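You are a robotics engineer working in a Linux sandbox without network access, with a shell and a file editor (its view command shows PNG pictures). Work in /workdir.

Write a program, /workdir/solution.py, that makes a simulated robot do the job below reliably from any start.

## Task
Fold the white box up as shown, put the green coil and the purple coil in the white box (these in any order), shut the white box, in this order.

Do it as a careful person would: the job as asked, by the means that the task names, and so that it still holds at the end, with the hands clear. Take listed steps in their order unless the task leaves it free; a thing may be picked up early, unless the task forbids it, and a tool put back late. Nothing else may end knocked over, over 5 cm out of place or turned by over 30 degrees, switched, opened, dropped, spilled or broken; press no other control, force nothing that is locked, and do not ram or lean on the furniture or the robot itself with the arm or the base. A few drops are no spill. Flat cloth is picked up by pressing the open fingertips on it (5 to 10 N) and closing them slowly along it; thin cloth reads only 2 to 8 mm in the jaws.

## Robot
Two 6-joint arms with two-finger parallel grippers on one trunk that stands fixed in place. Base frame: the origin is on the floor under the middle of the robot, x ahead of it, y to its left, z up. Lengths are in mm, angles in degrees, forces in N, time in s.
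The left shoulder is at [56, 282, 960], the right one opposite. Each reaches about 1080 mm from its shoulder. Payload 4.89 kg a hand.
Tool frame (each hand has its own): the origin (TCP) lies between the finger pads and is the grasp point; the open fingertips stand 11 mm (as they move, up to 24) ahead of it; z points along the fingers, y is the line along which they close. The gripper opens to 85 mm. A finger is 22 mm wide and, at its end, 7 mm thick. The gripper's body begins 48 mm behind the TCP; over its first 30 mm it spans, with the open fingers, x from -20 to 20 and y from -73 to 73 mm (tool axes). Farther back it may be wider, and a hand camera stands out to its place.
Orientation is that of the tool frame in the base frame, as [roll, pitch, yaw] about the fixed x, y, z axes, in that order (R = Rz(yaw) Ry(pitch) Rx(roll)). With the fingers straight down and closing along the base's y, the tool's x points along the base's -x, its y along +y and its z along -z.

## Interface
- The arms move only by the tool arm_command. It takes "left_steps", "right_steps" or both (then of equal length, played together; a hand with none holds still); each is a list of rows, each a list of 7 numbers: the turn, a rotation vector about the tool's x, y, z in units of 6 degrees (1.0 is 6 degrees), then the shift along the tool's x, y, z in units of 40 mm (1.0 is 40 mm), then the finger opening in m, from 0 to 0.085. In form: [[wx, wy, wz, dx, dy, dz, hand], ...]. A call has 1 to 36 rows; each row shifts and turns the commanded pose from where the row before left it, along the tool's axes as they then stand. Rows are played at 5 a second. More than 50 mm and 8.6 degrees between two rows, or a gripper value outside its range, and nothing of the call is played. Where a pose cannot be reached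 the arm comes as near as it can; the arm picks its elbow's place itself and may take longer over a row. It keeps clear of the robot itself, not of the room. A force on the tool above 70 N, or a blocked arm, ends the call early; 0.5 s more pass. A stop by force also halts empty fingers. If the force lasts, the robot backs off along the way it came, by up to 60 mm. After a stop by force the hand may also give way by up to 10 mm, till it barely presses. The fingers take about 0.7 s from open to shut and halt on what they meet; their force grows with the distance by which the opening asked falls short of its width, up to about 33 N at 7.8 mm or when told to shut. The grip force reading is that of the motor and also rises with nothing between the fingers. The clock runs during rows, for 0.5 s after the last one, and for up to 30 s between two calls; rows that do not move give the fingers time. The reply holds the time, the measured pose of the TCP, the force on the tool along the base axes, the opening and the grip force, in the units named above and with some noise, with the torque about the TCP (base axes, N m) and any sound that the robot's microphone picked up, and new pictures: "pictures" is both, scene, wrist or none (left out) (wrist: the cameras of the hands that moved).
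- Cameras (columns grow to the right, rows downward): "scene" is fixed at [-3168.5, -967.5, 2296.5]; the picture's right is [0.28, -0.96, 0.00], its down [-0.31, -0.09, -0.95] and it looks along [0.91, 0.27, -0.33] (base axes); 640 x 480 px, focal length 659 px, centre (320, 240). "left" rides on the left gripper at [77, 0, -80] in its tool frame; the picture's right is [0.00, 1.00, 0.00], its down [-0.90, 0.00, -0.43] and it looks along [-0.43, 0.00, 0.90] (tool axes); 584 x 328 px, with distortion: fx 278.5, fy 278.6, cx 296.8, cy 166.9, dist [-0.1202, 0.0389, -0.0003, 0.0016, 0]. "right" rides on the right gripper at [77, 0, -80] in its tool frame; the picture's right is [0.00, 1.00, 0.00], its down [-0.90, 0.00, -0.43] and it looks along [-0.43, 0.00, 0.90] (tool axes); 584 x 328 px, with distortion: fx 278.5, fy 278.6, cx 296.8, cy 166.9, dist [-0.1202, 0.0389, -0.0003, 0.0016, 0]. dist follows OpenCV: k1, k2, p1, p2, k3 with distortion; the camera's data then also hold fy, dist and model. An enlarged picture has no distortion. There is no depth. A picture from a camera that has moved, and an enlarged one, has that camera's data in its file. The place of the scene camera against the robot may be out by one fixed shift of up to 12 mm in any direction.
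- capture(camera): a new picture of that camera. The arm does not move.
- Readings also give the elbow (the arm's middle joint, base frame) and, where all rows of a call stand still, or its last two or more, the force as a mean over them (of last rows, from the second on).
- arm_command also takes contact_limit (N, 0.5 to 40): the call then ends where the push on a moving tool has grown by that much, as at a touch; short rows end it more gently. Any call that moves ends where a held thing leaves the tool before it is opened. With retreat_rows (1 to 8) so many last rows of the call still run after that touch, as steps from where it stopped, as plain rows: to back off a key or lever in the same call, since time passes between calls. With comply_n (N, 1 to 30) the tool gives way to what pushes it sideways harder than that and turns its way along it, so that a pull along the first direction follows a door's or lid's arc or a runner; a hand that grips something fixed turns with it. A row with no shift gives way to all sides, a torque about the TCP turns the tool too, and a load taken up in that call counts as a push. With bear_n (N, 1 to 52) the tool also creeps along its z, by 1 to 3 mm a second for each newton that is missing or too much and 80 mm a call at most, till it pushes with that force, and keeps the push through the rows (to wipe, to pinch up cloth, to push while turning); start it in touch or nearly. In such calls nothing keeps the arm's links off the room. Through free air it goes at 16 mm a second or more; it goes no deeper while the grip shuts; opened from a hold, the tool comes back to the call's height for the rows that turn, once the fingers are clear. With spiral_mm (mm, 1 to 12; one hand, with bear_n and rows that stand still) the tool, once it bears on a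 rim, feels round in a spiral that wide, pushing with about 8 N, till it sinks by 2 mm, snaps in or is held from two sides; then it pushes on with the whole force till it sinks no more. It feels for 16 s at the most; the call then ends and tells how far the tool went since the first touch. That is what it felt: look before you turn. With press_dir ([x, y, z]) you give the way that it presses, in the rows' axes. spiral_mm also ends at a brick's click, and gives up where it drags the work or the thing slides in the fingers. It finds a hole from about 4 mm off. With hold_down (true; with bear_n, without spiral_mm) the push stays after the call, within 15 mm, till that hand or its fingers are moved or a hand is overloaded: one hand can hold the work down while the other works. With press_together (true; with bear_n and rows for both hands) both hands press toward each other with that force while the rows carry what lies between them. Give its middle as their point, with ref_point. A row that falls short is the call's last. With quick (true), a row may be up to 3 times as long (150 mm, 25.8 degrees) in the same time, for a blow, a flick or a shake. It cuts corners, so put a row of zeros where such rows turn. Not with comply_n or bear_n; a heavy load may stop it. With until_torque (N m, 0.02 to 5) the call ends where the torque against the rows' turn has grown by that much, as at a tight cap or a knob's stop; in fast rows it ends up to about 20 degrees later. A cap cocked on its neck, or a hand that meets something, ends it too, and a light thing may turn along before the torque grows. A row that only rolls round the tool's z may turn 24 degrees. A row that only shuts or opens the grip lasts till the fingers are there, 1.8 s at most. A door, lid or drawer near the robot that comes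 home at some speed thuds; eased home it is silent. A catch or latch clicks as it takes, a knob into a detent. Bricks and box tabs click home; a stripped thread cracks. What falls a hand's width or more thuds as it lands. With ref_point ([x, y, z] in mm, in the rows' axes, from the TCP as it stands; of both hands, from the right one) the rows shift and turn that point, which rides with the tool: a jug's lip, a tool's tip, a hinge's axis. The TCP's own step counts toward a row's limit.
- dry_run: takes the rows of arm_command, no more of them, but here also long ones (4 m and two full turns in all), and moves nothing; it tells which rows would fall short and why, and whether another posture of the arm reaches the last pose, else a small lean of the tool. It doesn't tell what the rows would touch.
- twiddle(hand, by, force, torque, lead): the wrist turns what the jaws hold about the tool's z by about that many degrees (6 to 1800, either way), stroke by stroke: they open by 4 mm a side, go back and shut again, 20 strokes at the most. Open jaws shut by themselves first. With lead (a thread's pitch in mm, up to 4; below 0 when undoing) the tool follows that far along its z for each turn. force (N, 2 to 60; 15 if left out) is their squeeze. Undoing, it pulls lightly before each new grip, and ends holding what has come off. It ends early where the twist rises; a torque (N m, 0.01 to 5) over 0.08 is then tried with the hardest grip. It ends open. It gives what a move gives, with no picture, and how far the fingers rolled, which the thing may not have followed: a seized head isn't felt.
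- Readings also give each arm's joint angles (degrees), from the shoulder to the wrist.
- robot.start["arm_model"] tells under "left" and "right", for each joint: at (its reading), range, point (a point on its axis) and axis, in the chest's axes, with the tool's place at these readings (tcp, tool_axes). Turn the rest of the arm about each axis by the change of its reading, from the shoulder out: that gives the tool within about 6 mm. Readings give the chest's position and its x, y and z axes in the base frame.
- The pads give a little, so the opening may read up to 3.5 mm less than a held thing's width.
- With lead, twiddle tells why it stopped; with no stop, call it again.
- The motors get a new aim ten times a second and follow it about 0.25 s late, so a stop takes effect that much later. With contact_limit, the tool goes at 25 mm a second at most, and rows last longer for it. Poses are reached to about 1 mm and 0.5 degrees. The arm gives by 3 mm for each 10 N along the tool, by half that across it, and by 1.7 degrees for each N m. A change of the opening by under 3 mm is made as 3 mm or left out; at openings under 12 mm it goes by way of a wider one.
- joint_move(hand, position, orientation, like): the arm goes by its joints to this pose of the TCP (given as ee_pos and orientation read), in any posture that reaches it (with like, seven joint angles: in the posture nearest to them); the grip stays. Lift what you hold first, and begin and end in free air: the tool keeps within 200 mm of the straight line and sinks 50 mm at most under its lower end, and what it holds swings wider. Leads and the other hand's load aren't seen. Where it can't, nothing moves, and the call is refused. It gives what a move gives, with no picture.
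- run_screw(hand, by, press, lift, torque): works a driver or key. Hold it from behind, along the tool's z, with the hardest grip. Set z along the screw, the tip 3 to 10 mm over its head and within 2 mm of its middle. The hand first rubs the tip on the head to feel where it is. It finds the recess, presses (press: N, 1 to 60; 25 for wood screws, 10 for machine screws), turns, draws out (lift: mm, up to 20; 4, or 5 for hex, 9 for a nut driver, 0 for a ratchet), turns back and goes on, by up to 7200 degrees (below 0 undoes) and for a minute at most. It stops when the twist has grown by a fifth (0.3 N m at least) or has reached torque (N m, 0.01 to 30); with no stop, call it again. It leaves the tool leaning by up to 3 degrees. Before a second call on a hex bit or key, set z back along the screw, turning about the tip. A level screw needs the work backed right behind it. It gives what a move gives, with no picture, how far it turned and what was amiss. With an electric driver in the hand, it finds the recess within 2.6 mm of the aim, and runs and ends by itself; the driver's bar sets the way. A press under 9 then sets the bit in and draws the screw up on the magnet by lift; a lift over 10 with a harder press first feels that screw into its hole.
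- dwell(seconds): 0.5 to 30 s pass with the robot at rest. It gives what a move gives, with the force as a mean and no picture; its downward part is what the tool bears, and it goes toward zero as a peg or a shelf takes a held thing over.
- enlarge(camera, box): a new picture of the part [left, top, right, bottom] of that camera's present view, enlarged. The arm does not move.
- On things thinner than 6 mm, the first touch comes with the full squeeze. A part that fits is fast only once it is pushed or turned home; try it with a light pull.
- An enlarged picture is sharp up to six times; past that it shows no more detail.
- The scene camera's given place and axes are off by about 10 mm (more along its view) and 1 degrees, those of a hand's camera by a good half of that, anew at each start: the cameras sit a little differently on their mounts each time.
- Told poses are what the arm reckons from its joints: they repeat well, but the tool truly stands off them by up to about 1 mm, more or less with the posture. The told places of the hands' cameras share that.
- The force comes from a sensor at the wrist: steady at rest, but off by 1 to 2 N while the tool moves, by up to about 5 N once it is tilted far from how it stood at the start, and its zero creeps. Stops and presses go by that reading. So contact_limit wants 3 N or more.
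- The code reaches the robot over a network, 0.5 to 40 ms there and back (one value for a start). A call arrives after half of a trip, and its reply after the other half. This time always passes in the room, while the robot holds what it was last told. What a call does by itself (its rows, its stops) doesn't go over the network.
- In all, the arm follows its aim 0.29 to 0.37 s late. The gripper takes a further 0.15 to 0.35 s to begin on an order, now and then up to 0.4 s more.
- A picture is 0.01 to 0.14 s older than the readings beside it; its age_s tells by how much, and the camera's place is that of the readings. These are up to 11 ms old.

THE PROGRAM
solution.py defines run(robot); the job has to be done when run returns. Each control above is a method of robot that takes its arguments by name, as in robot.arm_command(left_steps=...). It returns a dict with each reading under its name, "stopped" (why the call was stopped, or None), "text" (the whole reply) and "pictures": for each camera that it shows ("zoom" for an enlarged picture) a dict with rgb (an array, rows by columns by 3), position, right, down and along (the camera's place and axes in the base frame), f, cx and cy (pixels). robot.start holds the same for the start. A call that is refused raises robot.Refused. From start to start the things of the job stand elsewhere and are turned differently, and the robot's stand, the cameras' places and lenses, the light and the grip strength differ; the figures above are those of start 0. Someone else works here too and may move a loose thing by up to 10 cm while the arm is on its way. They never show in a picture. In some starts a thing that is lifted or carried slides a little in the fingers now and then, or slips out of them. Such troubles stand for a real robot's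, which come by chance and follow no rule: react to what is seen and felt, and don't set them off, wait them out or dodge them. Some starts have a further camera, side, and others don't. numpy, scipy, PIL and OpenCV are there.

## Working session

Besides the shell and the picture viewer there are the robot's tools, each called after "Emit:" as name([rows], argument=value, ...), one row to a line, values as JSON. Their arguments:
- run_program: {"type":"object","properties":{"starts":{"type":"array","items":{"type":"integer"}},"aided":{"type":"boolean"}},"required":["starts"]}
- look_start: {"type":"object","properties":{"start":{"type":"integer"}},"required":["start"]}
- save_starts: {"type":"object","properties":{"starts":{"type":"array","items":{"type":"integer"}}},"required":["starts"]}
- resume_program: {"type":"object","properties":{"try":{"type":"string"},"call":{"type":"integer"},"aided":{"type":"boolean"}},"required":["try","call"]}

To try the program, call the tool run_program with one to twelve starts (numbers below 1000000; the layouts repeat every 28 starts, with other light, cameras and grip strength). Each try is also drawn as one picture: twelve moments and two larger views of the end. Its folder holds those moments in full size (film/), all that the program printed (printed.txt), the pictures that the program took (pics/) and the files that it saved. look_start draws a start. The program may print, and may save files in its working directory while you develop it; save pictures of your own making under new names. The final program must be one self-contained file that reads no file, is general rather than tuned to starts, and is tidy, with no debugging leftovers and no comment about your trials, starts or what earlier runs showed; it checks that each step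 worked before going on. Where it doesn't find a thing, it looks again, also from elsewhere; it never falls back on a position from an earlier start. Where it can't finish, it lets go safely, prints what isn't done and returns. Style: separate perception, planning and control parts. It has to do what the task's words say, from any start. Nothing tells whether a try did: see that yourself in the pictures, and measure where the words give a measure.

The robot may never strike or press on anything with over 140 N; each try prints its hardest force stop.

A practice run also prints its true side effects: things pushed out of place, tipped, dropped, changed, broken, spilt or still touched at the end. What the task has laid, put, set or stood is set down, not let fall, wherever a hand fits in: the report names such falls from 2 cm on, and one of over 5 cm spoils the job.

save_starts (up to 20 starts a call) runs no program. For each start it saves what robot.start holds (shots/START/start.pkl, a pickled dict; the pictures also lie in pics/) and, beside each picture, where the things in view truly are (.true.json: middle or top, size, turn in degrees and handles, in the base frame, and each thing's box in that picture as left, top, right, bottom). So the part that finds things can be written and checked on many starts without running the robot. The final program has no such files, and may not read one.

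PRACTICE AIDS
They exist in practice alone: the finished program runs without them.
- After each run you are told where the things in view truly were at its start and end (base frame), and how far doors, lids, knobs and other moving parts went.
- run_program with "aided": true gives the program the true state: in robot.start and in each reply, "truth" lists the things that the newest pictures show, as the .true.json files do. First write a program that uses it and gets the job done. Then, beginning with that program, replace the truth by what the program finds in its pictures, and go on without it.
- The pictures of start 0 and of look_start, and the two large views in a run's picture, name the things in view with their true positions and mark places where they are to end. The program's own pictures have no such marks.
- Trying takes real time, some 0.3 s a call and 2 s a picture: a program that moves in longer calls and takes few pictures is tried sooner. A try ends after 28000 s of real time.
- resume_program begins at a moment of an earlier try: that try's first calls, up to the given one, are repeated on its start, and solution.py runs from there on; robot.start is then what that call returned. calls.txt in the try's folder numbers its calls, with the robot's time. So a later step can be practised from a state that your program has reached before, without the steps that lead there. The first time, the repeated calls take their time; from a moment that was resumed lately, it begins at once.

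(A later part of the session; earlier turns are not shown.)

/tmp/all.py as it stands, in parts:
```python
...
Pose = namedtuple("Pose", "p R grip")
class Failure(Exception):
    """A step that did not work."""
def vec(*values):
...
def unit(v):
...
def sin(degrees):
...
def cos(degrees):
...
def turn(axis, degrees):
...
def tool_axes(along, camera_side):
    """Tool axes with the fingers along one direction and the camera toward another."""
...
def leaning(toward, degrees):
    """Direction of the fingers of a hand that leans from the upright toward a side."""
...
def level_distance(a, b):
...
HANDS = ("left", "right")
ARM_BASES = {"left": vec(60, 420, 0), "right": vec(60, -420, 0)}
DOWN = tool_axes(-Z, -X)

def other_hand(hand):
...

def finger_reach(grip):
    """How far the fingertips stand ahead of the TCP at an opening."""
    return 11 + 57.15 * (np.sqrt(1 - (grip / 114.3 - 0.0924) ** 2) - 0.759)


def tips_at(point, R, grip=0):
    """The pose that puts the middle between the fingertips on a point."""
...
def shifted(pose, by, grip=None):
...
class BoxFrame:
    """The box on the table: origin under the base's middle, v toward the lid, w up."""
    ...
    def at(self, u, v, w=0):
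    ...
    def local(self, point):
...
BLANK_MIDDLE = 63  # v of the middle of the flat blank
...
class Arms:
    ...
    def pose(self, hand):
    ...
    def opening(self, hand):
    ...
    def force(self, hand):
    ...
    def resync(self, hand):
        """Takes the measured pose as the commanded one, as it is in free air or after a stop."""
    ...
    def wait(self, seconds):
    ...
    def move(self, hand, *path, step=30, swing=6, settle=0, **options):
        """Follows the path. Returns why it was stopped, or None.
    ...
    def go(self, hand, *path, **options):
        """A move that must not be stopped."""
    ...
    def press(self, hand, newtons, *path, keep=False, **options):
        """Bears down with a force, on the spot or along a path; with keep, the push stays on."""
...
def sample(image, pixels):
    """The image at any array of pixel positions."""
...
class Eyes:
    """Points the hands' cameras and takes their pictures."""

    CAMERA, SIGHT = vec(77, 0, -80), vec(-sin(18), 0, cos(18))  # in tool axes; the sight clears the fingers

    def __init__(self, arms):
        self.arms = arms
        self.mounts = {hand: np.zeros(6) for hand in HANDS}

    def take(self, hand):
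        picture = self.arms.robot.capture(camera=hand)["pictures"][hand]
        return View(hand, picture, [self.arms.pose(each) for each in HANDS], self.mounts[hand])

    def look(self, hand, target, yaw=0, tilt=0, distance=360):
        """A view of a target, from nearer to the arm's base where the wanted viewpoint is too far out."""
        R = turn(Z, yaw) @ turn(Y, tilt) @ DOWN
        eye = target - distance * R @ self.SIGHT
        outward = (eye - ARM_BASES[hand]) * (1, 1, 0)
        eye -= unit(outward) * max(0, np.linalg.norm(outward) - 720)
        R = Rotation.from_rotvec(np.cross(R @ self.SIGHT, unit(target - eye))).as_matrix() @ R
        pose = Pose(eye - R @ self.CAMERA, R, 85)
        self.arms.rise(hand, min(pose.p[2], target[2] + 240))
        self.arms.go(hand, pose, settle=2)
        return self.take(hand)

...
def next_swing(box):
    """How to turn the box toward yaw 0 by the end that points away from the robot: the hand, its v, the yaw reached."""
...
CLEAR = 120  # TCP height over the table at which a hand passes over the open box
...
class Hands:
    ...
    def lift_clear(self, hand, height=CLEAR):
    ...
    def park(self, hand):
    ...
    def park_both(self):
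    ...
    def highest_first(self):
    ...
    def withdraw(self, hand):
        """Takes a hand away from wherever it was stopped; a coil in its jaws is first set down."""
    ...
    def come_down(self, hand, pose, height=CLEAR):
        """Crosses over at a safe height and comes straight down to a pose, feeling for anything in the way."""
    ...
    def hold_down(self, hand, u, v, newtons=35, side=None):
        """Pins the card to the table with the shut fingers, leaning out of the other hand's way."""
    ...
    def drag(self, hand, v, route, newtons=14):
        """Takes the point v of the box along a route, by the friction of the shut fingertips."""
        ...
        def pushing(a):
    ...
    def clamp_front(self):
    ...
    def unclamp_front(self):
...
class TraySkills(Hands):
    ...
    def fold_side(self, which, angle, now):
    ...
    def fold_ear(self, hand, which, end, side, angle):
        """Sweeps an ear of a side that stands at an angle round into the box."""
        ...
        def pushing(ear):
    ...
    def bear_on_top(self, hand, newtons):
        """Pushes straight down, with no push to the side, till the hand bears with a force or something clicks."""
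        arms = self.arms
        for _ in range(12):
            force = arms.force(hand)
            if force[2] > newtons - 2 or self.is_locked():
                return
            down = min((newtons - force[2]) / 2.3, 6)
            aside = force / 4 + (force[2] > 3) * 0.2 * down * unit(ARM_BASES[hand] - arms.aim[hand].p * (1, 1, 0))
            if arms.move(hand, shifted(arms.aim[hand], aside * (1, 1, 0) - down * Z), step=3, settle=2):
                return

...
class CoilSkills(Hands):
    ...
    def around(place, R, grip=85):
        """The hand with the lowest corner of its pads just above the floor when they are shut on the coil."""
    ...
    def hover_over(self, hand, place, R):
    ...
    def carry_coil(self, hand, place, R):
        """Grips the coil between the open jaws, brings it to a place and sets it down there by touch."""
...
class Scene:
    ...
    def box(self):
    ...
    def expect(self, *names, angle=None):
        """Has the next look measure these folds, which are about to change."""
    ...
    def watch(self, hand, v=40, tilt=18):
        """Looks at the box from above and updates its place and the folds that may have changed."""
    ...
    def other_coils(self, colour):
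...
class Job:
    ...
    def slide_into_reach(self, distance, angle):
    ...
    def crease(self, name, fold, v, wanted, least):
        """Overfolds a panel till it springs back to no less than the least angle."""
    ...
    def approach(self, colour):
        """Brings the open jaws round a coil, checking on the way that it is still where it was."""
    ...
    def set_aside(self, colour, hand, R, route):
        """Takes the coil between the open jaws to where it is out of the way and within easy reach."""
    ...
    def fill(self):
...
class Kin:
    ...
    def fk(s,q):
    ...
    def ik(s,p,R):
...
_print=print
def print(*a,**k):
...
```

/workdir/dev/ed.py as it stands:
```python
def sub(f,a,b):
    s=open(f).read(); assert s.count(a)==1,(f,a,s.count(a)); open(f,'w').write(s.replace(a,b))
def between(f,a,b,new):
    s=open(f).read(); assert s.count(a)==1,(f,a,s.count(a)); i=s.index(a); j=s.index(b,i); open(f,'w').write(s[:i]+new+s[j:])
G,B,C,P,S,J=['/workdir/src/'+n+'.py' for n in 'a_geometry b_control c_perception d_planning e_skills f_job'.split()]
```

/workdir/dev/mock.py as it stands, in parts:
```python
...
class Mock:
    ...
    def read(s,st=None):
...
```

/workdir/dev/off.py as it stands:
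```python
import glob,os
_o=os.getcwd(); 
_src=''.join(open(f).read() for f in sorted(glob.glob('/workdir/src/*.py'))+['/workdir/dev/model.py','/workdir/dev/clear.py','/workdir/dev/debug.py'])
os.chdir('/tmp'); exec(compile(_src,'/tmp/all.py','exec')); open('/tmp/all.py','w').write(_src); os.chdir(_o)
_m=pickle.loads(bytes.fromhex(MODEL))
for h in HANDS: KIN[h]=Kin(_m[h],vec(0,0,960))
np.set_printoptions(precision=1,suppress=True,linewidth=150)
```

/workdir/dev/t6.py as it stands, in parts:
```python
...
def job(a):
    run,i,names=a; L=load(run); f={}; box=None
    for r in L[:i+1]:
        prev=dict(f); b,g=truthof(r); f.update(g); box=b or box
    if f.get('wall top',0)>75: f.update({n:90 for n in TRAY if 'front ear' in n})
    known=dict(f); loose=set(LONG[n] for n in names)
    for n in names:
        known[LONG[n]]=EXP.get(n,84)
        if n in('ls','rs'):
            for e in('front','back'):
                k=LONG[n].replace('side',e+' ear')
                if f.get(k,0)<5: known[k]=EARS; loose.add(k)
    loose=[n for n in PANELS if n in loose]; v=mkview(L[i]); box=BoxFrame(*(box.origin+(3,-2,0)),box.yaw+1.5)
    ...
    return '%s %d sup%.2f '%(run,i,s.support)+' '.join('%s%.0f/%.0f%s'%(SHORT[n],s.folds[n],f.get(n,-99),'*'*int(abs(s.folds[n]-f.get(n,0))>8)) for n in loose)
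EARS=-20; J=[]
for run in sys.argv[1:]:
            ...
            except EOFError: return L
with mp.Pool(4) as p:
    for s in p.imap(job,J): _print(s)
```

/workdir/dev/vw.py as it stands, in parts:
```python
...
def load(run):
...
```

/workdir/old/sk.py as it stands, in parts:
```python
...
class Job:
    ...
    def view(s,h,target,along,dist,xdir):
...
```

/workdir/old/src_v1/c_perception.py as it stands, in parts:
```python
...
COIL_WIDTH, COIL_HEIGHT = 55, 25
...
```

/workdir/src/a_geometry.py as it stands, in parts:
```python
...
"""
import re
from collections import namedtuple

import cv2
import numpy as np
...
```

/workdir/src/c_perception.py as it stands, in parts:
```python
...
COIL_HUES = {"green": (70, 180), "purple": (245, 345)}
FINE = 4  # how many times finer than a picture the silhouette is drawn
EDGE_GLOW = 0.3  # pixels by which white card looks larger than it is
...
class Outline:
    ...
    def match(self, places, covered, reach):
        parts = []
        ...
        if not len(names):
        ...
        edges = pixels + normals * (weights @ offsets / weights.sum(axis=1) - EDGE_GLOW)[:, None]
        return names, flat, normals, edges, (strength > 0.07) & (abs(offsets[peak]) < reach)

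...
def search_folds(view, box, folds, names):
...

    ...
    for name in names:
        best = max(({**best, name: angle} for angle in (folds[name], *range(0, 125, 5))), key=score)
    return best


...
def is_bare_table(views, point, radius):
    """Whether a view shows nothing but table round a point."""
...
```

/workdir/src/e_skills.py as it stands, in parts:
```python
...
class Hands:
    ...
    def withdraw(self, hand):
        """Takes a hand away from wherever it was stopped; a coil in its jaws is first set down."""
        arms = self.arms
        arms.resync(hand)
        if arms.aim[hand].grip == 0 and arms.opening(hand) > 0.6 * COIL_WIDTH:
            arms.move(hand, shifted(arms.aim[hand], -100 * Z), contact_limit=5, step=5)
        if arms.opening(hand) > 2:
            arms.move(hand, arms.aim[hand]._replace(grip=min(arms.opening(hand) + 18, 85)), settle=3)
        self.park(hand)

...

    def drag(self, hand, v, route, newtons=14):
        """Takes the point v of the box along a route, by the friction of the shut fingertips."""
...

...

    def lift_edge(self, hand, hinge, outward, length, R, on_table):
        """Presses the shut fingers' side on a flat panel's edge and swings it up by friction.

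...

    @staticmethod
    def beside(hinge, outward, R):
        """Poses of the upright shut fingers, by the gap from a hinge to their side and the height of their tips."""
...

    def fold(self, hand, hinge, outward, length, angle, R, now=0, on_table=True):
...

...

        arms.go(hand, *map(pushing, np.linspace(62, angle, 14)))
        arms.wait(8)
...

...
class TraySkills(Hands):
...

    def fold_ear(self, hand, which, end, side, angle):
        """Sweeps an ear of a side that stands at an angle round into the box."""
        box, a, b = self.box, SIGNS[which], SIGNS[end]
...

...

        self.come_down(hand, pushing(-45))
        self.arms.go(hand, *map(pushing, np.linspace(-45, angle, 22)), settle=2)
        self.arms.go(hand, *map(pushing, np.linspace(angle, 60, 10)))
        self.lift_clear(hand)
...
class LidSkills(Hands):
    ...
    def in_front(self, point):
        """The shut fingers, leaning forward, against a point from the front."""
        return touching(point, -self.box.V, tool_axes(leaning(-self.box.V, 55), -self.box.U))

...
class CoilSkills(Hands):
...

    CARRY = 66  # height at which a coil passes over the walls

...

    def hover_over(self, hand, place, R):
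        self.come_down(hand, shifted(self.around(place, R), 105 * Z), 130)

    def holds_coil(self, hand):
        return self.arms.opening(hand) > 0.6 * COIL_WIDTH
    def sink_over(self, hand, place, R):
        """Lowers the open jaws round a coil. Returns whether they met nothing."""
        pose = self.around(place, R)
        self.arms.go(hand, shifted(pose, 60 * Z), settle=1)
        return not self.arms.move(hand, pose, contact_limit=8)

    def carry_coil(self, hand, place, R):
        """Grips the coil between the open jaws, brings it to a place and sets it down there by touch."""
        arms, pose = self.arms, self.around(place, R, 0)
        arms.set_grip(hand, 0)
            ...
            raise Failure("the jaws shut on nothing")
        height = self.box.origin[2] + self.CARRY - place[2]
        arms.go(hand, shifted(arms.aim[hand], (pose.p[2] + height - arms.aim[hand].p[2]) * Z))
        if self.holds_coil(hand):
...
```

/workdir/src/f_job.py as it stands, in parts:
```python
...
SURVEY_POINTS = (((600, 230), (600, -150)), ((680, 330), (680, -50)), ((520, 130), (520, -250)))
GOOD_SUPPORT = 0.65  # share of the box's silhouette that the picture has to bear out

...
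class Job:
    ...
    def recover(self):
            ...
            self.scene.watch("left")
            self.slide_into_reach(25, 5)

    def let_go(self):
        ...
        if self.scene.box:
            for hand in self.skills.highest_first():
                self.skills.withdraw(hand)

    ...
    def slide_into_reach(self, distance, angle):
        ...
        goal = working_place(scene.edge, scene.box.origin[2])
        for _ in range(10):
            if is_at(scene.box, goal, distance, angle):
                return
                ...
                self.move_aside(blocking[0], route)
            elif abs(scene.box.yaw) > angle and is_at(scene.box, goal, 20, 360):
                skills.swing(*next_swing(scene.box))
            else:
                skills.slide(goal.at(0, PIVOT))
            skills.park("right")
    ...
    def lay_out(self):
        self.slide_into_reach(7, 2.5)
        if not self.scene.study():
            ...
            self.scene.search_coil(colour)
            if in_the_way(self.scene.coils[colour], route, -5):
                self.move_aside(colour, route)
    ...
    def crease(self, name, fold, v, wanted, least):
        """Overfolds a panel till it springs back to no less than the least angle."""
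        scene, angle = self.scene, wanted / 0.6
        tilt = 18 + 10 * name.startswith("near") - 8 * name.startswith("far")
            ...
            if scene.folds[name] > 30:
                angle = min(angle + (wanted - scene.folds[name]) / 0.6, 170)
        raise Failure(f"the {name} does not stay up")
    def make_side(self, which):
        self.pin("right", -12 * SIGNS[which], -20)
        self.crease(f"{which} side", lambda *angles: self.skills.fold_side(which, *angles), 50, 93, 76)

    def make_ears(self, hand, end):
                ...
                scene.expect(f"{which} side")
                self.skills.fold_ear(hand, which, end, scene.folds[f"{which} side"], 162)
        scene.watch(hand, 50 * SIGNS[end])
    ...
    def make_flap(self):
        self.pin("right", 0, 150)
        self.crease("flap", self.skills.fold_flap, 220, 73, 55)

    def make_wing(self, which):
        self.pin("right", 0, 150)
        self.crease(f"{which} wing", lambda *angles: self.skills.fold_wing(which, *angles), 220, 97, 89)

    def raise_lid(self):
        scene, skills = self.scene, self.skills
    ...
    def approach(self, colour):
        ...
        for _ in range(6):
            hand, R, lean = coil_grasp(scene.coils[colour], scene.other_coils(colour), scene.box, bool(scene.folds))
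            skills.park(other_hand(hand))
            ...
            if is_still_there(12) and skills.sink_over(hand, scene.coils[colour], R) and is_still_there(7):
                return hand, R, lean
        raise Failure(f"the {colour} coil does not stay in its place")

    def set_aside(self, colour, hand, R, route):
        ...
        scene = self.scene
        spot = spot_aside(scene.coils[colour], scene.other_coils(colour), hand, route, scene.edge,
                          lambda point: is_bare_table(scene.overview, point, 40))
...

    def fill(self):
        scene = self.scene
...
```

View /workdir/pics/a.png

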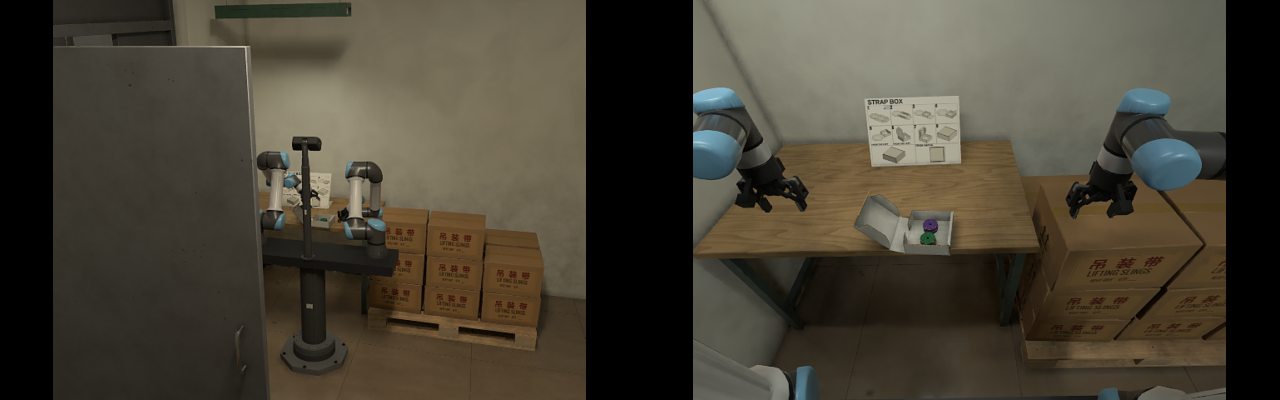

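```bash
cd /workdir && python3 - <<'E'
import json,glob,numpy as np
for d in sorted(glob.glob('shots/*'),key=lambda s:int(s.split('/')[1])):
    n=int(d.split('/')[1])
    if n>=28: continue
    T={}
    for f in glob.glob(d+'/pics/*.true.json'):
        x=json.load(open(f)); x=x if isinstance(x,list) else x.get('things',x)
        for t in x:
            if t['name']=='white box': T['b']=(t['centre'][0],t['centre'][1],t['yaw'])
            if t['name']=='coil': T[tuple(t['centre'][:2])]=1
    s='%2d box %s '%(n,T.pop('b',None))
    for c in sorted(T): 
        r=np.hypot(c[0]-60,c[1]+420); l=np.hypot(c[0]-60,c[1]-420)
        s+=' (%d,%d) R%d L%d%s'%(*c,r,l,' FAR' if r>905 else '')
    print(s)
E
grep -hE "carry_coil:10(52|60)" runs/055_start{11,12,25}/log.txt | cut -c1-140
```

```text
 0 box (750.0, 218.0, 6.0)  (665,-67) R700 L776 (980,9) R1015 L1007 FAR
 1 box (746.0, 245.0, -179.0)  (734,-219) R703 L928 (919,-205) R885 L1062
 2 box (804.0, 107.0, -2.0)  (717,-217) R687 L915 (910,-164) R887 L1031
 3 box (788.0, 172.0, -16.0)  (804,-159) R788 L942 (905,-150) R887 L1019
 4 box (803.0, 148.0, 27.0)  (741,-87) R758 L849 (945,-108) R938 L1030 FAR
 5 box (800.0, 186.0, -12.0)  (769,-176) R749 L926 (962,-113) R952 L1047 FAR
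 6 box (815.0, 204.0, 9.0)  (904,-69) R914 L975 FAR (1010,-76) R1010 L1071 FAR
 7 box (802.0, 69.0, -2.0)  (795,-234) R758 L983 (1017,-202) R981 L1141 FAR
 8 box (793.0, 111.0, 9.0)  (853,-156) R835 L980 (1040,-104) R1029 L1111 FAR
 9 box (882.0, 268.0, -2.0)  (747,49) R831 L780 (853,-15) R890 L904
10 box (776.0, 121.0, 8.0)  (670,-72) R702 L783 (912,-88) R914 L991 FAR
11 box (758.0, 161.0, 5.0)  (717,-140) R714 L863 (995,103) R1071 L987 FAR
12 box (825.0, 111.0, -14.0)  (928,-156) R907 L1041 FAR (1050,-70) R1050 L1104 FAR
13 box (742.0, 197.0, -1.0)  (775,-110) R779 L890 (878,-178) R853 L1013
14 box (821.0, 162.0, 26.0)  (782,-102) R788 L890 (906,-122) R896 L1004
15 box (754.0, 201.0, -7.0)  (686,-129) R690 L832 (785,-89) R796 L885
16 box (772.0, 167.0, -5.0)  (799,-90) R809 L897 (994,-107) R985 L1072 FAR
17 box (860.0, 315.0, 5.0)  (823,16) R878 L863 (934,74) R1003 L939 FAR
18 box (845.0, 276.0, 28.0)  (730,-121) R733 L861 (868,-11) R905 L915 FAR
19 box (773.0, 176.0, 0.0)  (805,-236) R767 L992 (972,-4) R1002 L1005 FAR
20 box (849.0, 181.0, -15.0)  (742,-194) R718 L917 (1034,-155) R1009 L1131 FAR
21 box (761.0, 147.0, 1.0)  (790,-116) R790 L905 (916,-33) R939 L968 FAR
22 box (864.0, 292.0, 2.0)  (666,-72) R698 L780 (907,-153) R888 L1022
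23 box (812.0, 223.0, 20.0)  (754,-56) R783 L841 (855,-144) R841 L974
24 box (731.0, 244.0, 34.0)  (841,31) R901 L872 (949,-1) R982 L983 FAR
25 box (831.0, 209.0, 42.0)  (707,47) R797 L746 (817,-114) R816 L926
26 box (755.0, 78.0, -18.0)  (736,-208) R708 L922 (990,28) R1032 L1009 FAR
27 box (820.0, 146.0, -4.0)  (653,23) R740 L713 (681,-73) R711 L792
carry_coil:1052 #33 t=60 R p[715.4,-138.8,762.7] e[-0.9,-0.3,-0.8] F[-0.7,0.4,0.7] o54.3 | oF[0.2,-0.0,-0.1]  
carry_coil:1060 #36 t=67 R p[712.7,-185.0,762.7] e[0.0,0.0,0.0] F[0.2,0.0,1.0] o54.3 | oF[0.4,0.0,-0.2] row 15 (right hand): F changed by as
carry_coil:1052 #387 t=901 R p[712.5,-184.2,763.0] e[-1.2,0.6,-0.1] F[-0.6,0.5,1.9] o54.3 | oF[-0.8,-1.3,0.1]  
carry_coil:1060 #390 t=909 R p[701.6,99.2,766.1] e[0.0,0.0,0.0] F[-0.6,0.2,3.0] o54.3 | oF[-0.6,-1.5,0.0] row 14 (right hand): F changed by 
carry_coil:1052 #403 t=934 L p[993.4,104.4,767.9] e[1.8,0.2,2.0] F[-1.4,0.4,-0.8] o54.3 | oF[-0.7,0.7,0.8]  
carry_coil:1060 #406 t=943 L p[695.5,-200.0,768.1] e[0.0,0.0,0.0] F[-0.5,0.3,-0.5] o54.3 | oF[-0.6,0.8,1.0] row 15 (left hand): F changed by
carry_coil:1052 #417 t=964 R p[697.7,-200.0,763.2] e[0.1,-0.0,0.1] F[-0.6,0.2,1.5] o54.3 | oF[-0.2,-1.1,0.2]  
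carry_coil:1060 #420 t=972 R p[640.5,104.0,766.4] e[0.0,0.0,0.0] F[-0.2,0.6,2.1] o54.3 | oF[0.1,-1.3,0.0] row 14 (right hand): F changed by 
carry_coil:1052 #34 t=62 R p[926.3,-157.4,766.1] e[0.4,-1.0,0.8] F[-0.1,0.2,0.3] o54.5 | oF[-0.4,-0.0,-0.4]  
carry_coil:1060 #37 t=69 R p[909.4,-186.1,766.0] e[0.0,0.0,0.0] F[0.2,0.2,1.1] o54.5 | oF[-0.4,-0.3,-0.5] row 15 (right hand): F changed by 
carry_coil:1052 #33 t=64 R p[706.1,46.2,761.4] e[0.3,-0.5,-1.7] F[0.2,-0.1,0.2] o54.5 | oF[0.5,-0.4,0.2]  
carry_coil:1060 #36 t=72 R p[703.8,-200.2,761.3] e[0.0,0.0,0.0] F[0.5,-0.1,0.8] o54.5 | oF[0.4,-0.7,0.1] row 15 (right hand): F changed by a
carry_coil:1052 #50 t=98 R p[816.2,-114.7,763.7] e[0.0,-0.6,0.6] F[0.2,-0.2,0.2] o54.0 | oF[0.8,-0.5,-0.2]  
carry_coil:1060 #53 t=104 R p[823.3,-185.4,763.7] e[0.0,0.0,0.0] F[-0.1,0.1,0.3] o54.0 | oF[0.9,-0.2,0.1] row 15 (right hand): F changed by 
carry_coil:1052 #425 t=991 R p[703.8,-202.1,763.1] e[0.7,-1.0,-0.2] F[0.8,0.8,1.4] o54.5 | oF[0.8,-0.2,0.3]  
carry_coil:1060 #428 t=999 R p[736.8,98.1,766.0] e[0.0,0.0,0.0] F[0.8,1.5,2.2] o54.5 | oF[0.9,-0.3,-0.3] row 14 (right hand): F changed by a
carry_coil:1052 #442 t=1028 R p[822.7,-184.4,763.1] e[-0.7,0.7,-0.2] F[0.8,0.8,1.5] o54.0 | oF[1.0,0.1,0.2]  
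carry_coil:1060 #445 t=1036 R p[670.5,101.9,766.5] e[0.0,0.0,0.0] F[1.5,1.3,1.9] o54.0 | oF[0.4,0.2,-0.6] row 14 (right hand): F changed by 
```

```bash
cd /workdir && cp -r src old/src_v3 && cat > /tmp/p.py <<'E'
exec(open('/workdir/dev/ed.py').read())
sub(G,'''def finger_reach(grip):''','''def forearm_end(hand, pose):
    """Where the forearm meets the wrist at a pose of the hand."""
    side = 1 if hand == "right" else -1
    centre = pose.p - 242 * pose.R[:, 2]
    outward = (centre - ARM_BASES[hand]) * (1, 1, 0)
    across = turn(Z, side * np.degrees(np.arccos(134 / np.linalg.norm(outward)))) @ unit(outward)
    return centre - 100 * side * unit(np.cross(pose.R[:, 2], across)) - 127 * across


def finger_reach(grip):''')
sub(G,'''ARM_BASES = {"left": vec(60, 420, 0), "right": vec(60, -420, 0)}
DOWN = tool_axes(-Z, -X)''','''ARM_BASES = {"left": vec(60, 420, 960), "right": vec(60, -420, 960)}
DOWN = tool_axes(-Z, -X)
CAMERA = vec(77, 0, -80)  # in tool axes''')
sub(C,'''    CAMERA, SIGHT = vec(77, 0, -80), vec(-sin(18), 0, cos(18))  # in tool axes; the sight clears the fingers''','''    SIGHT = vec(-sin(18), 0, cos(18))  # in tool axes; it clears the fingers''')
sub(C,'self.CAMERA','CAMERA')
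sub(S,'unit(ARM_BASES[hand] - arms.aim[hand].p * (1, 1, 0))','toward_base(hand, arms.aim[hand].p)')
sub(G,'''def forearm_end(''','''def toward_base(hand, point):
    return unit((ARM_BASES[hand] - point) * (1, 1, 0))


def forearm_end(''')
E
python3 /tmp/p.py && cat > dev/t5.py <<'E'
exec(open('/workdir/dev/off.py').read())
rng=np.random.default_rng(0)
for hand in HANDS:
  K=KIN[hand]
  for i in range(6):
    p=vec(rng.uniform(650,900),rng.uniform(-100,200),766); d=turn(Z,rng.uniform(-90,90))@toward_base(hand,p); lean=rng.uniform(0,45)
    R=tool_axes(leaning(d,lean),d); K.q=K.q0.copy()
    for t in np.linspace(0,1,10): q,e=K.ik(p,Rotation.from_rotvec(t*Rotation.from_matrix(R@DOWN.T).as_rotvec()).as_matrix()@DOWN)
    j=forearm_end(hand,Pose(p,R,0)); _print(hand,'%.0f %.0f'%(lean,e),K.fk(q)[2][3].round(),j.round(),'%.0f'%np.linalg.norm(j-ARM_BASES[hand]),q.round())
_print(KIN['right'].rng)
E
python3 dev/t5.py
```

```text
left 1 0 [ 763.  138. 1008.] [ 763.  138. 1008.] 759 [ 21.  66.  43. 109.  89. -92.]
left 33 0 [660. 309. 916.] [661. 309. 916.] 612 [ 10.  55.  83. 170.  96.  10.]
left 0 0 [ 705.  320. 1008.] [ 705.  320. 1008.] 654 [  8.  51.  74. 124.  90.  47.]
left 8 29 [795.  63. 975.] [796.  62. 994.] 819 [25. 88.  2. 94. 94. 34.]
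left 19 0 [755. 274. 973.] [756. 274. 973.] 711 [ 11.  61.  59. 133.  76. -47.]
left 29 0 [534. 109. 932.] [534. 109. 932.] 567 [ 33.  49.  92. 168. 102.  22.]
right 44 0 [ 817. -273.  970.] [ 817. -273.  970.] 771 [  10.   71.   39.   91.   49. -116.]
right 18 0 [ 752. -127.  975.] [ 752. -127.  975.] 752 [ 22.  67.  46. 125.  78. -44.]
right 14 0 [623. -84. 977.] [623. -84. 978.] 656 [ 30.  54.  73. 140.  86. -15.]
right 16 0 [771. -51. 999.] [771. -51. 999.] 802 [ 27.  77.  22.  99.  74. -91.]
right 15 0 [ 697. -201.  976.] [ 697. -201.  976.] 674 [ 18.  56.  69. 138.  83. -27.]
right 28 0 [637.  26. 945.] [637.  26. 945.] 730 [ 37.  66.  53. 139. 110.  42.]
[[-170.  170.]
 [ -95.  112.]
 [   2.  164.]
 [ -66.  273.]
 [-170.  170.]
 [-175.  175.]]
```

```bash
cd /workdir && cat > src/d_planning.py <<'E'

# ---------------------------------------------------------------- planning

PIVOT = 50  # v of the point by which the box is slid and about which it is turned
HOVER = 105  # height from which a hand comes down on the table


def can_work(hand, pose):
    """Whether a hand reaches a pose at the table from above, with no low wrist out beyond the table's sides."""
    low, high = (forearm_end(hand, shifted(pose, height * Z)) for height in (0, HOVER))
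    return (max(np.linalg.norm(end - ARM_BASES[hand]) for end in (low, high)) < 808
            and (low[2] > pose.p[2] + 185 or -205 < low[1] < 620))


def reaching(hand, point, lean, aside=0):
    """Tool axes of a hand that leans back toward its arm's base, or to one side of that, to reach farther."""
    back = turn(Z, aside) @ toward_base(hand, point)
    return tool_axes(leaning(back, lean), back)


def dragging_axes(hand, points):
    """The most upright tool axes with which the fingertips reach all these points."""
    options = [DOWN] + [reaching(hand, np.mean(points, axis=0), lean) for lean in (10, 20, 30)]
    return next((R for R in options if all(can_work(hand, tips_at(point, R)) for point in points)), options[-1])


def working_place(edge, height):
    """Where both arms reach all round the box while its near panels jut over the table's edge."""
    y = 100
    return BoxFrame(edge[0] + edge[1] * y + 55, y, height, 0)


def is_at(box, goal, distance, angle):
    return level_distance(box.at(0, PIVOT), goal.at(0, PIVOT)) < distance and abs(box.yaw - goal.yaw) < angle


def box_about(pivot, yaw):
    return BoxFrame(*(pivot - turn(Z, yaw) @ (PIVOT * Y)), yaw)


def sliding_route(box, goal):
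    """The box's places on its way to a goal: it is first slid there and then turned."""
    start, end = box.at(0, PIVOT), goal.at(0, PIVOT)
    return ([box_about(pivot, box.yaw) for pivot in np.linspace(start, end, 12)]
            + [box_about(end, yaw) for yaw in np.linspace(box.yaw, goal.yaw, 24)])


def slide_path(box, goal):
    """The fingertips' way to slide the box; they go past the goal, as they slip a little on the card."""
    start, way = box.at(0, PIVOT), goal.at(0, PIVOT) - box.at(0, PIVOT)
    return [start, start + 1.12 * way + 2.5 * unit(way)]


def swing_path(box):
    """The hand and its fingertips' way to turn the box toward yaw 0 by the end that points away from the robot."""
    end = 1 if box.yaw < 0 else -1
    bearing = box.yaw + 90 * end
    hand, zone = ("left", (-45, 103)) if bearing > -22 else ("right", (-103, 0))
    last = np.clip(bearing + end * min(1.6 * abs(box.yaw) + 2, 70), *zone)
    bearings = np.linspace(bearing, last, 2 + int(abs(last - bearing) / 2.5))
    return hand, [box.at(0, PIVOT) + 170 * turn(Z, each) @ X for each in bearings]


def in_the_way(point, route, extra=0):
    """Whether a coil there is swept by the blank on its route, or by the hands at work at its end."""
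    def near(box, margin):
        u, v, _ = box.local(point)
        return abs(u) < 128 + margin and abs(v - BLANK_MIDDLE) < 250 + margin

    return any(near(box, 50 + extra) for box in route) or near(route[-1], 85 + extra)


def around_coil(place, R, grip=85):
    """The hand with the lowest corner of its pads just above the floor when they are shut on a coil at a place."""
    lowest = (finger_reach(COIL_WIDTH) * R[2, 2] - 11 * abs(R[2, 0])) * Z
    ahead = 8 * R[:, 2] * (1, 1, 0)
    return Pose(place + 3 * Z - lowest - ahead, R, grip)


def is_handy(place):
    """Whether the right hand can take a coil there from straight above."""
    return can_work("right", around_coil(place, DOWN))


def can_grip(hand, place, R, others):
    pose = around_coil(place, R)
    camera = pose.p + R @ CAMERA
    return can_work(hand, pose) and all(np.linalg.norm(camera - other) > 70 for other in others)


def coil_grasp(coil, others, box, walls):
    """The hand and tool axes with which to take a coil."""
    def room(yaw):
        """The gap between the open fingers and what is nearest to them, as far as it matters."""
        fingers = [coil + side * 49 * turn(Z, yaw) @ Y for side in (1, -1)]
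        gaps = [level_distance(finger, other) - COIL_WIDTH / 2 for finger in fingers for other in others]
        gaps += [abs(abs(box.local(finger)[:2]).max() - 74) - 5 for finger in fingers if walls]
        return min([25, *gaps])

    if is_handy(coil):
        return "right", turn(Z, max((0, 30, -30, 60, -60, 90, -90), key=room)) @ DOWN
    options = [(lean + abs(aside) / 5, "right", lean, aside) for lean in range(5, 46, 5) for aside in range(0, -50, -10)]
    options += [(lean + (40 if walls else 5), "left", lean, 0) for lean in range(15, 46, 5)]
    for _, hand, lean, aside in sorted(options):
        if can_grip(hand, coil, reaching(hand, coil, lean, aside), others):
            return hand, reaching(hand, coil, lean, aside)
    raise Failure("a coil is out of reach")


def spot_aside(coil, others, hand, R, route, edge, is_bare):
    """A free and handy spot for a coil that is held with these tool axes, and the axes with which to set it down."""
    def gap(spot):
        return min([110, *[level_distance(spot, other) for other in others]])

    spots = [vec(edge[0] + x, y, coil[2]) for x in range(45, 321, 15) for y in range(-215, 100, 15)]
    for spot in sorted(spots, key=lambda each: level_distance(each, coil) - 10 * gap(each)):
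        if (gap(spot) > 80 and is_handy(spot + 12 * X) and not in_the_way(spot, route, 10)
                and (level_distance(spot, coil) < 80 or is_bare(spot))):
            for yaw in sorted(range(-80, 81, 20), key=abs):
                if can_grip(hand, spot, turn(Z, yaw) @ R, others):
                    return spot, turn(Z, yaw) @ R
    raise Failure("there is no free spot for a coil")


def place_in_box(box, others):
    """The place on the box's floor that is farthest from what is in it already."""
    places = [box.at(u, 3, 3) for u in (32, -32)]
    return max(places, key=lambda place: min([200, *[level_distance(place, other) for other in others]]))


def is_in_box(box, coil):
    return abs(box.local(coil)[:2]).max() < 55
E
cat > /tmp/p.py <<'E'
exec(open('/workdir/dev/ed.py').read())
between(S,'    def drag(self','    def lift_edge(','''    def drag(self, hand, points, newtons):
        """Takes the card along a way on the table, by the friction of the shut fingertips."""
        R = dragging_axes(hand, points)
        poses = [tips_at(point + 12 * Z, R) for point in points]
        self.come_down(hand, poses[0])
        self.arms.press(hand, newtons)
        sink = (self.arms.aim[hand].p - poses[0].p) * Z
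        self.arms.press(hand, newtons, *[shifted(pose, sink) for pose in poses], step=8, settle=2)
        self.lift_clear(hand)

    def slide(self, goal):
        self.park("right")
        self.drag("left", slide_path(self.box, goal), 14)
        self.box = box_about(goal.at(0, PIVOT), self.box.yaw)

    def swing(self):
        """Turns the box by one end while the other hand holds its pivot."""
        box, (hand, points) = self.box, swing_path(self.box)
        self.park_both()
        self.hold_down(other_hand(hand), 0, PIVOT, 7, vec(-0.4, 1 if hand == "right" else -1, 0))
        self.drag(hand, points, 22)
        self.box = box_about(box.at(0, PIVOT), box.yaw - np.sign(box.yaw) * 1.5 * (len(points) - 2))
        self.park_both()

''')
between(S,'    def lift_edge(','    @staticmethod\n    def beside','''    def push_edge(self, hand, outward, newtons):
        """Brings the fingers up against a card's edge and pushes on it. Returns the force reading before."""
        arms = self.arms
        zero = arms.force(hand)
        if not arms.move(hand, shifted(arms.aim[hand], -20 * outward), contact_limit=4, step=2):
            raise Failure("no card edge where one should be")
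        sag = 0.45 * (outward @ X) + 0.1  # a push along x also makes the arm give upward
        for _ in range(4):
            missing = newtons - (arms.force(hand) - zero) @ outward
            if missing < 2:
                break
            arms.go(hand, shifted(arms.aim[hand], -missing / 2.6 * (outward + sag * Z)), step=2.5, settle=2)
        return zero

    def lift_edge(self, hand, hinge, outward, length, R, on_table):
        """Presses the shut fingers' side on a flat panel's edge and swings it up by friction, slowly at first.

        Returns the hinge as the touch has placed it and the height of the fingertips.
        """
        arms = self.arms
        for newtons in (14, 17, 20):
            beside = self.beside(hinge, outward, R)
            self.come_down(hand, beside(length + 8, 6), 50 if newtons > 14 else CLEAR)
            if on_table:
                arms.move(hand, beside(length + 8, -6), contact_limit=4, step=1.5)
            else:
                arms.go(hand, beside(length + 8, -3), settle=2)
            zero = self.push_edge(hand, outward, newtons)
            start, edge = arms.aim[hand], arms.pose(hand).p
            hinge = hinge + outward * ((edge - beside(length, 0).p) @ outward)
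            radius = length - (edge - start.p) @ outward - 1
            arms.go(hand, *[shifted(start, outward * (radius * cos(a) - radius - 1) + Z * radius * sin(a))
                            for a in (*range(1, 16), *range(16, 28, 2), *range(28, 49, 4))])
            if (arms.force(hand) - zero) @ (outward + Z) > 3.5:
                return hinge, arms.aim[hand].p[2] - beside(0, 0).p[2]
        raise Failure("the card's edge slips off the fingers")

''')
sub(S,"arms.go(hand, *map(pushing, np.linspace(62, angle, 14)))","arms.go(hand, *map(pushing, np.linspace(62, angle, 14)), contact_limit=35)")
sub(S,'''    def fold_ear(self, hand, which, end, side, angle):
        """Sweeps an ear of a side that stands at an angle round into the box."""''','''    def fold_ear(self, hand, which, end, side, start=-45, seconds=0.5):
        """Sweeps an ear round against the inside of its side, which stands at an angle, and holds it there."""''')
sub(S,'''        self.come_down(hand, pushing(-45))
        self.arms.go(hand, *map(pushing, np.linspace(-45, angle, 22)), settle=2)
        self.arms.go(hand, *map(pushing, np.linspace(angle, 60, 10)))''','''        self.come_down(hand, pushing(start))
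        self.arms.go(hand, *map(pushing, np.arange(162, start, -9)[::-1]), contact_limit=20)
        self.arms.wait(seconds)
        self.arms.go(hand, *map(pushing, np.linspace(162, 60, 10)))''')
sub(S,'leaning(-self.box.V, 55)','leaning(-self.box.V, 43)')
between(S,'    CARRY = 66','    def holds_coil','''    def hover_over(self, hand, place, R):
        self.come_down(hand, shifted(around_coil(place, R), HOVER * Z), 130)

''')
sub(S,'pose = self.around(place, R)\n','pose = around_coil(place, R)\n')
sub(S,'''    def carry_coil(self, hand, place, R):
        """Grips the coil between the open jaws, brings it to a place and sets it down there by touch."""
        arms, pose = self.arms, self.around(place, R, 0)''','''    def carry_coil(self, hand, place, R, height):
        """Grips the coil between the open jaws, brings it to a place at a height and sets it down there by touch."""
        arms, pose = self.arms, around_coil(place, R, 0)''')
sub(S,'''        height = self.box.origin[2] + self.CARRY - place[2]
''','''        height += self.box.origin[2] - place[2]
''')
sub(S,'''        arms = self.arms
        arms.resync(hand)
        if arms.aim[hand].grip == 0 and''','''        arms = self.arms
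        arms.resync(hand)
        if arms.aim[hand].grip == 0 and''')
sub(S,"        if arms.opening(hand) > 2:\n","        if 2 < arms.opening(hand) < 80:\n")

sub(G,'import re\nfrom collections import namedtuple\n','import re\nfrom collections import namedtuple\nfrom contextlib import suppress\n')
sub(J,'''            for hand in self.skills.highest_first():
                self.skills.withdraw(hand)''','''            for hand in self.skills.highest_first() * 2:
                with suppress(Failure):
                    self.skills.withdraw(hand)''')
sub(J,'self.slide_into_reach(25, 5)','self.slide_into_reach(45, 15)')
sub(J,'''        for _ in range(10):
            if is_at''','''        for _ in range(16):
            if is_at''')
sub(J,'''abs(scene.box.yaw) > angle and is_at(scene.box, goal, 20, 360):
                skills.swing(*next_swing(scene.box))
            else:
                skills.slide(goal.at(0, PIVOT))''','''abs(scene.box.yaw) >= angle and is_at(scene.box, goal, 20, 360):
                skills.swing()
            else:
                skills.slide(goal)''')
sub(J,'self.slide_into_reach(7, 2.5)','self.slide_into_reach(8, 3.5)')
sub(J,'''            if in_the_way(self.scene.coils[colour], route, -5):''','''            if in_the_way(self.scene.coils[colour], route, -5) or not is_handy(self.scene.coils[colour]):''')
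sub(J,'''        self.crease(f"{which} side", lambda *angles: self.skills.fold_side(which, *angles), 50, 93, 76)''','''        self.scene.folds.update({f"{which} {end} ear": -15 for end in ("front", "back")})  # the flat walls bend them
        self.crease(f"{which} side", lambda *angles: self.skills.fold_side(which, *angles), 50, 88, 76)''')
sub(J,'''scene, angle = self.scene, wanted / 0.6''','''scene, angle = self.scene, wanted / SPRING_BACK''')
sub(J,'''(wanted - scene.folds[name]) / 0.6''','''(wanted - scene.folds[name]) / SPRING_BACK''')
sub(J,'''GOOD_SUPPORT = 0.65''','''SPRING_BACK = 0.57  # share of its fold that a crease keeps
GOOD_SUPPORT = 0.65''')
sub(J,'self.skills.fold_flap, 220, 73, 55','self.skills.fold_flap, 220, 70, 55')
sub(J,'*angles), 220, 97, 89)','*angles), 300, 95, 89)')
sub(J,'''self.skills.fold_ear(hand, which, end, scene.folds[f"{which} side"], 162)''','''self.skills.fold_ear(hand, which, end, np.clip(scene.folds[f"{which} side"], 70, 88))''')
between(J,'    def raise_lid(self):','    # Coils','''    def is_lid_up(self):
        return self.scene.folds.get("back wall", 0) + self.scene.folds.get("lid", 0) > 25

    def raise_lid(self):
        """Stands the lid up; the back ears are first pressed well in, as they would jam the back wall."""
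        scene, skills = self.scene, self.skills
        self.pinned = None
        skills.park_both()
        scene.watch("left", 60)
        if not self.is_lid_up():
            skills.park("left")
            skills.clamp_front()
            for which in ("far", "near"):
                skills.fold_ear("left", which, "back", 90, start=30, seconds=8)
            scene.expect("back wall", angle=41)
            scene.expect("lid")
            skills.raise_lid("left")
            skills.unclamp_front()
            skills.park_both()
            scene.watch("left", 60)
        if not self.is_lid_up():
            raise Failure("the lid does not stay up")

''')
sub(J,'hand, R, lean = coil_grasp(','hand, R = coil_grasp(')
sub(J,'                return hand, R, lean\n','                return hand, R\n')
between(J,'        spot = spot_aside(','    def fill(self):','''        spot, R = spot_aside(scene.coils[colour], scene.other_coils(colour), hand, R, route, scene.edge,
                             lambda point: is_bare_table(scene.overview, point, 40))
        self.skills.carry_coil(hand, spot, R, OVER_WALLS if scene.folds else OVER_COILS)
        scene.coils[colour] = spot

    def move_aside(self, colour, route):
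        self.set_aside(colour, *self.approach(colour), route)

    def pack(self, colour):
        scene = self.scene
        for _ in range(3):
            hand, R = self.approach(colour)
            if hand == "right" and R[2, 2] < -0.999:
                place = place_in_box(scene.box, scene.other_coils(colour))
                self.skills.carry_coil(hand, place, scene.box.axes @ DOWN, OVER_WALLS)
                scene.coils[colour] = place
                return
            self.set_aside(colour, hand, R, [scene.box])
        raise Failure(f"the {colour} coil stays out of reach")

''')
sub(J,'''SPRING_BACK = 0.57''','''OVER_COILS, OVER_WALLS = 34, 64  # heights at which a coil is carried
SPRING_BACK = 0.57''')
sub(C,'*range(0, 125, 5)','*range(0, 96, 5)')
E
python3 /tmp/p.py && grep -n "def match" -A32 src/c_perception.py | tail -9
```

```text
139-
140-    def misses(self, places):
141-        """How far the picture's edges lie off the silhouette, in pixels."""
142-        points = np.empty_like(self.flat)
143-        for name in PANELS:
144-            mine = self.names == name
145-            points[mine] = self.flat[mine] @ places[name][0].T + places[name][1]
146-        return np.sum((self.edges - self.view.project(points)) * self.normals, axis=1)
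147-
```

```bash
cd /workdir && cat > /tmp/p.py <<'E'
exec(open('/workdir/dev/ed.py').read())
sub(P,'''    """The hand and its fingertips' way to turn the box toward yaw 0 by the end that points away from the robot."""''','''    """How to turn the box toward yaw 0 by its far end: the hand, its fingertips' way and the yaw to expect."""''')
sub(P,"min(1.6 * abs(box.yaw) + 2, 70)","min(abs(box.yaw) / FOLLOW + 2, 70)")
sub(P,'''    return hand, [box.at(0, PIVOT) + 170 * turn(Z, each) @ X for each in bearings]''','''    return hand, [box.at(0, PIVOT) + 170 * turn(Z, each) @ X for each in bearings], box.yaw + FOLLOW * (last - bearing)''')
sub(P,'HOVER = 105','FOLLOW = 0.6  # share of a swing of the fingertips that the card follows\nHOVER = 105')
sub(S,'box, (hand, points) = self.box, swing_path(self.box)','hand, points, yaw = swing_path(self.box)')
sub(S,'box_about(box.at(0, PIVOT), box.yaw - np.sign(box.yaw) * 1.5 * (len(points) - 2))','box_about(self.box.at(0, PIVOT), yaw)')
sub(C,'''        return names, flat, normals, edges, (strength > 0.07) & (abs(offsets[peak]) < reach)''','''        beyond = sample(self.view.card, (edges + 2.5 * normals)[:, None])[:, 0]
        return names, flat, normals, edges, (strength > 0.07) & (beyond < BEYOND) & (abs(offsets[peak]) < reach)''')
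sub(C,'FINE = 4','import os; BEYOND=float(os.environ.get("BEYOND",.25))\nFINE = 4')
E
python3 /tmp/p.py; sed -i 's/known\[k\]=EARS; loose.add(k)/known[k]=EARS/; s/EARS=-20/EARS=-15/; s/mp.Pool(4)/mp.Pool(2)/' dev/t6.py
for b in 9 .25 .17; do BEYOND=$b OMP_NUM_THREADS=1 python3 dev/t6.py 055_start0 055_start1 055_start9 055_start11 055_start12 055_start25 > /tmp/o$b.txt; echo $b $(grep -o '\*' /tmp/o$b.txt | wc -l) $(awk '{s+=substr($3,4)}END{print s/NR}' /tmp/o$b.txt); grep '\*' /tmp/o$b.txt | sed 's/055_start//'; done
```

```text
9 10 0.917115
0 36 sup0.94 ls72/71 lfe85/76* rs79/78 rfe85/86
0 64 sup0.54 bw40/-0* L74/49*
1 38 sup0.92 rs53/4*
1 50 sup0.92 rlw48/5*
9 46 sup0.97 rlw46/6*
12 36 sup0.91 ls71/70 lfe-2/77* rs79/79 rfe80/86
12 44 sup0.91 rlw47/0*
25 56 sup0.82 bw10/22* L50/31*
.25 7 0.878077
0 64 sup0.35 bw73/-0* L33/49*
1 50 sup0.91 rlw48/5*
9 46 sup0.96 rlw46/6*
12 44 sup0.91 rlw47/0*
25 56 sup0.73 bw41/22* L65/31*
.17 10 0.828462
0 64 sup0.34 bw69/-0* L40/49*
1 50 sup0.87 rlw48/5*
9 46 sup0.94 rlw46/6*
11 36 sup0.84 ls83/82 lfe95/85* rs82/81 rfe84/82
12 39 sup0.79 ls85/72* lfe0/88*
12 44 sup0.89 rlw47/0*
25 56 sup0.71 bw40/22* L65/31*
```

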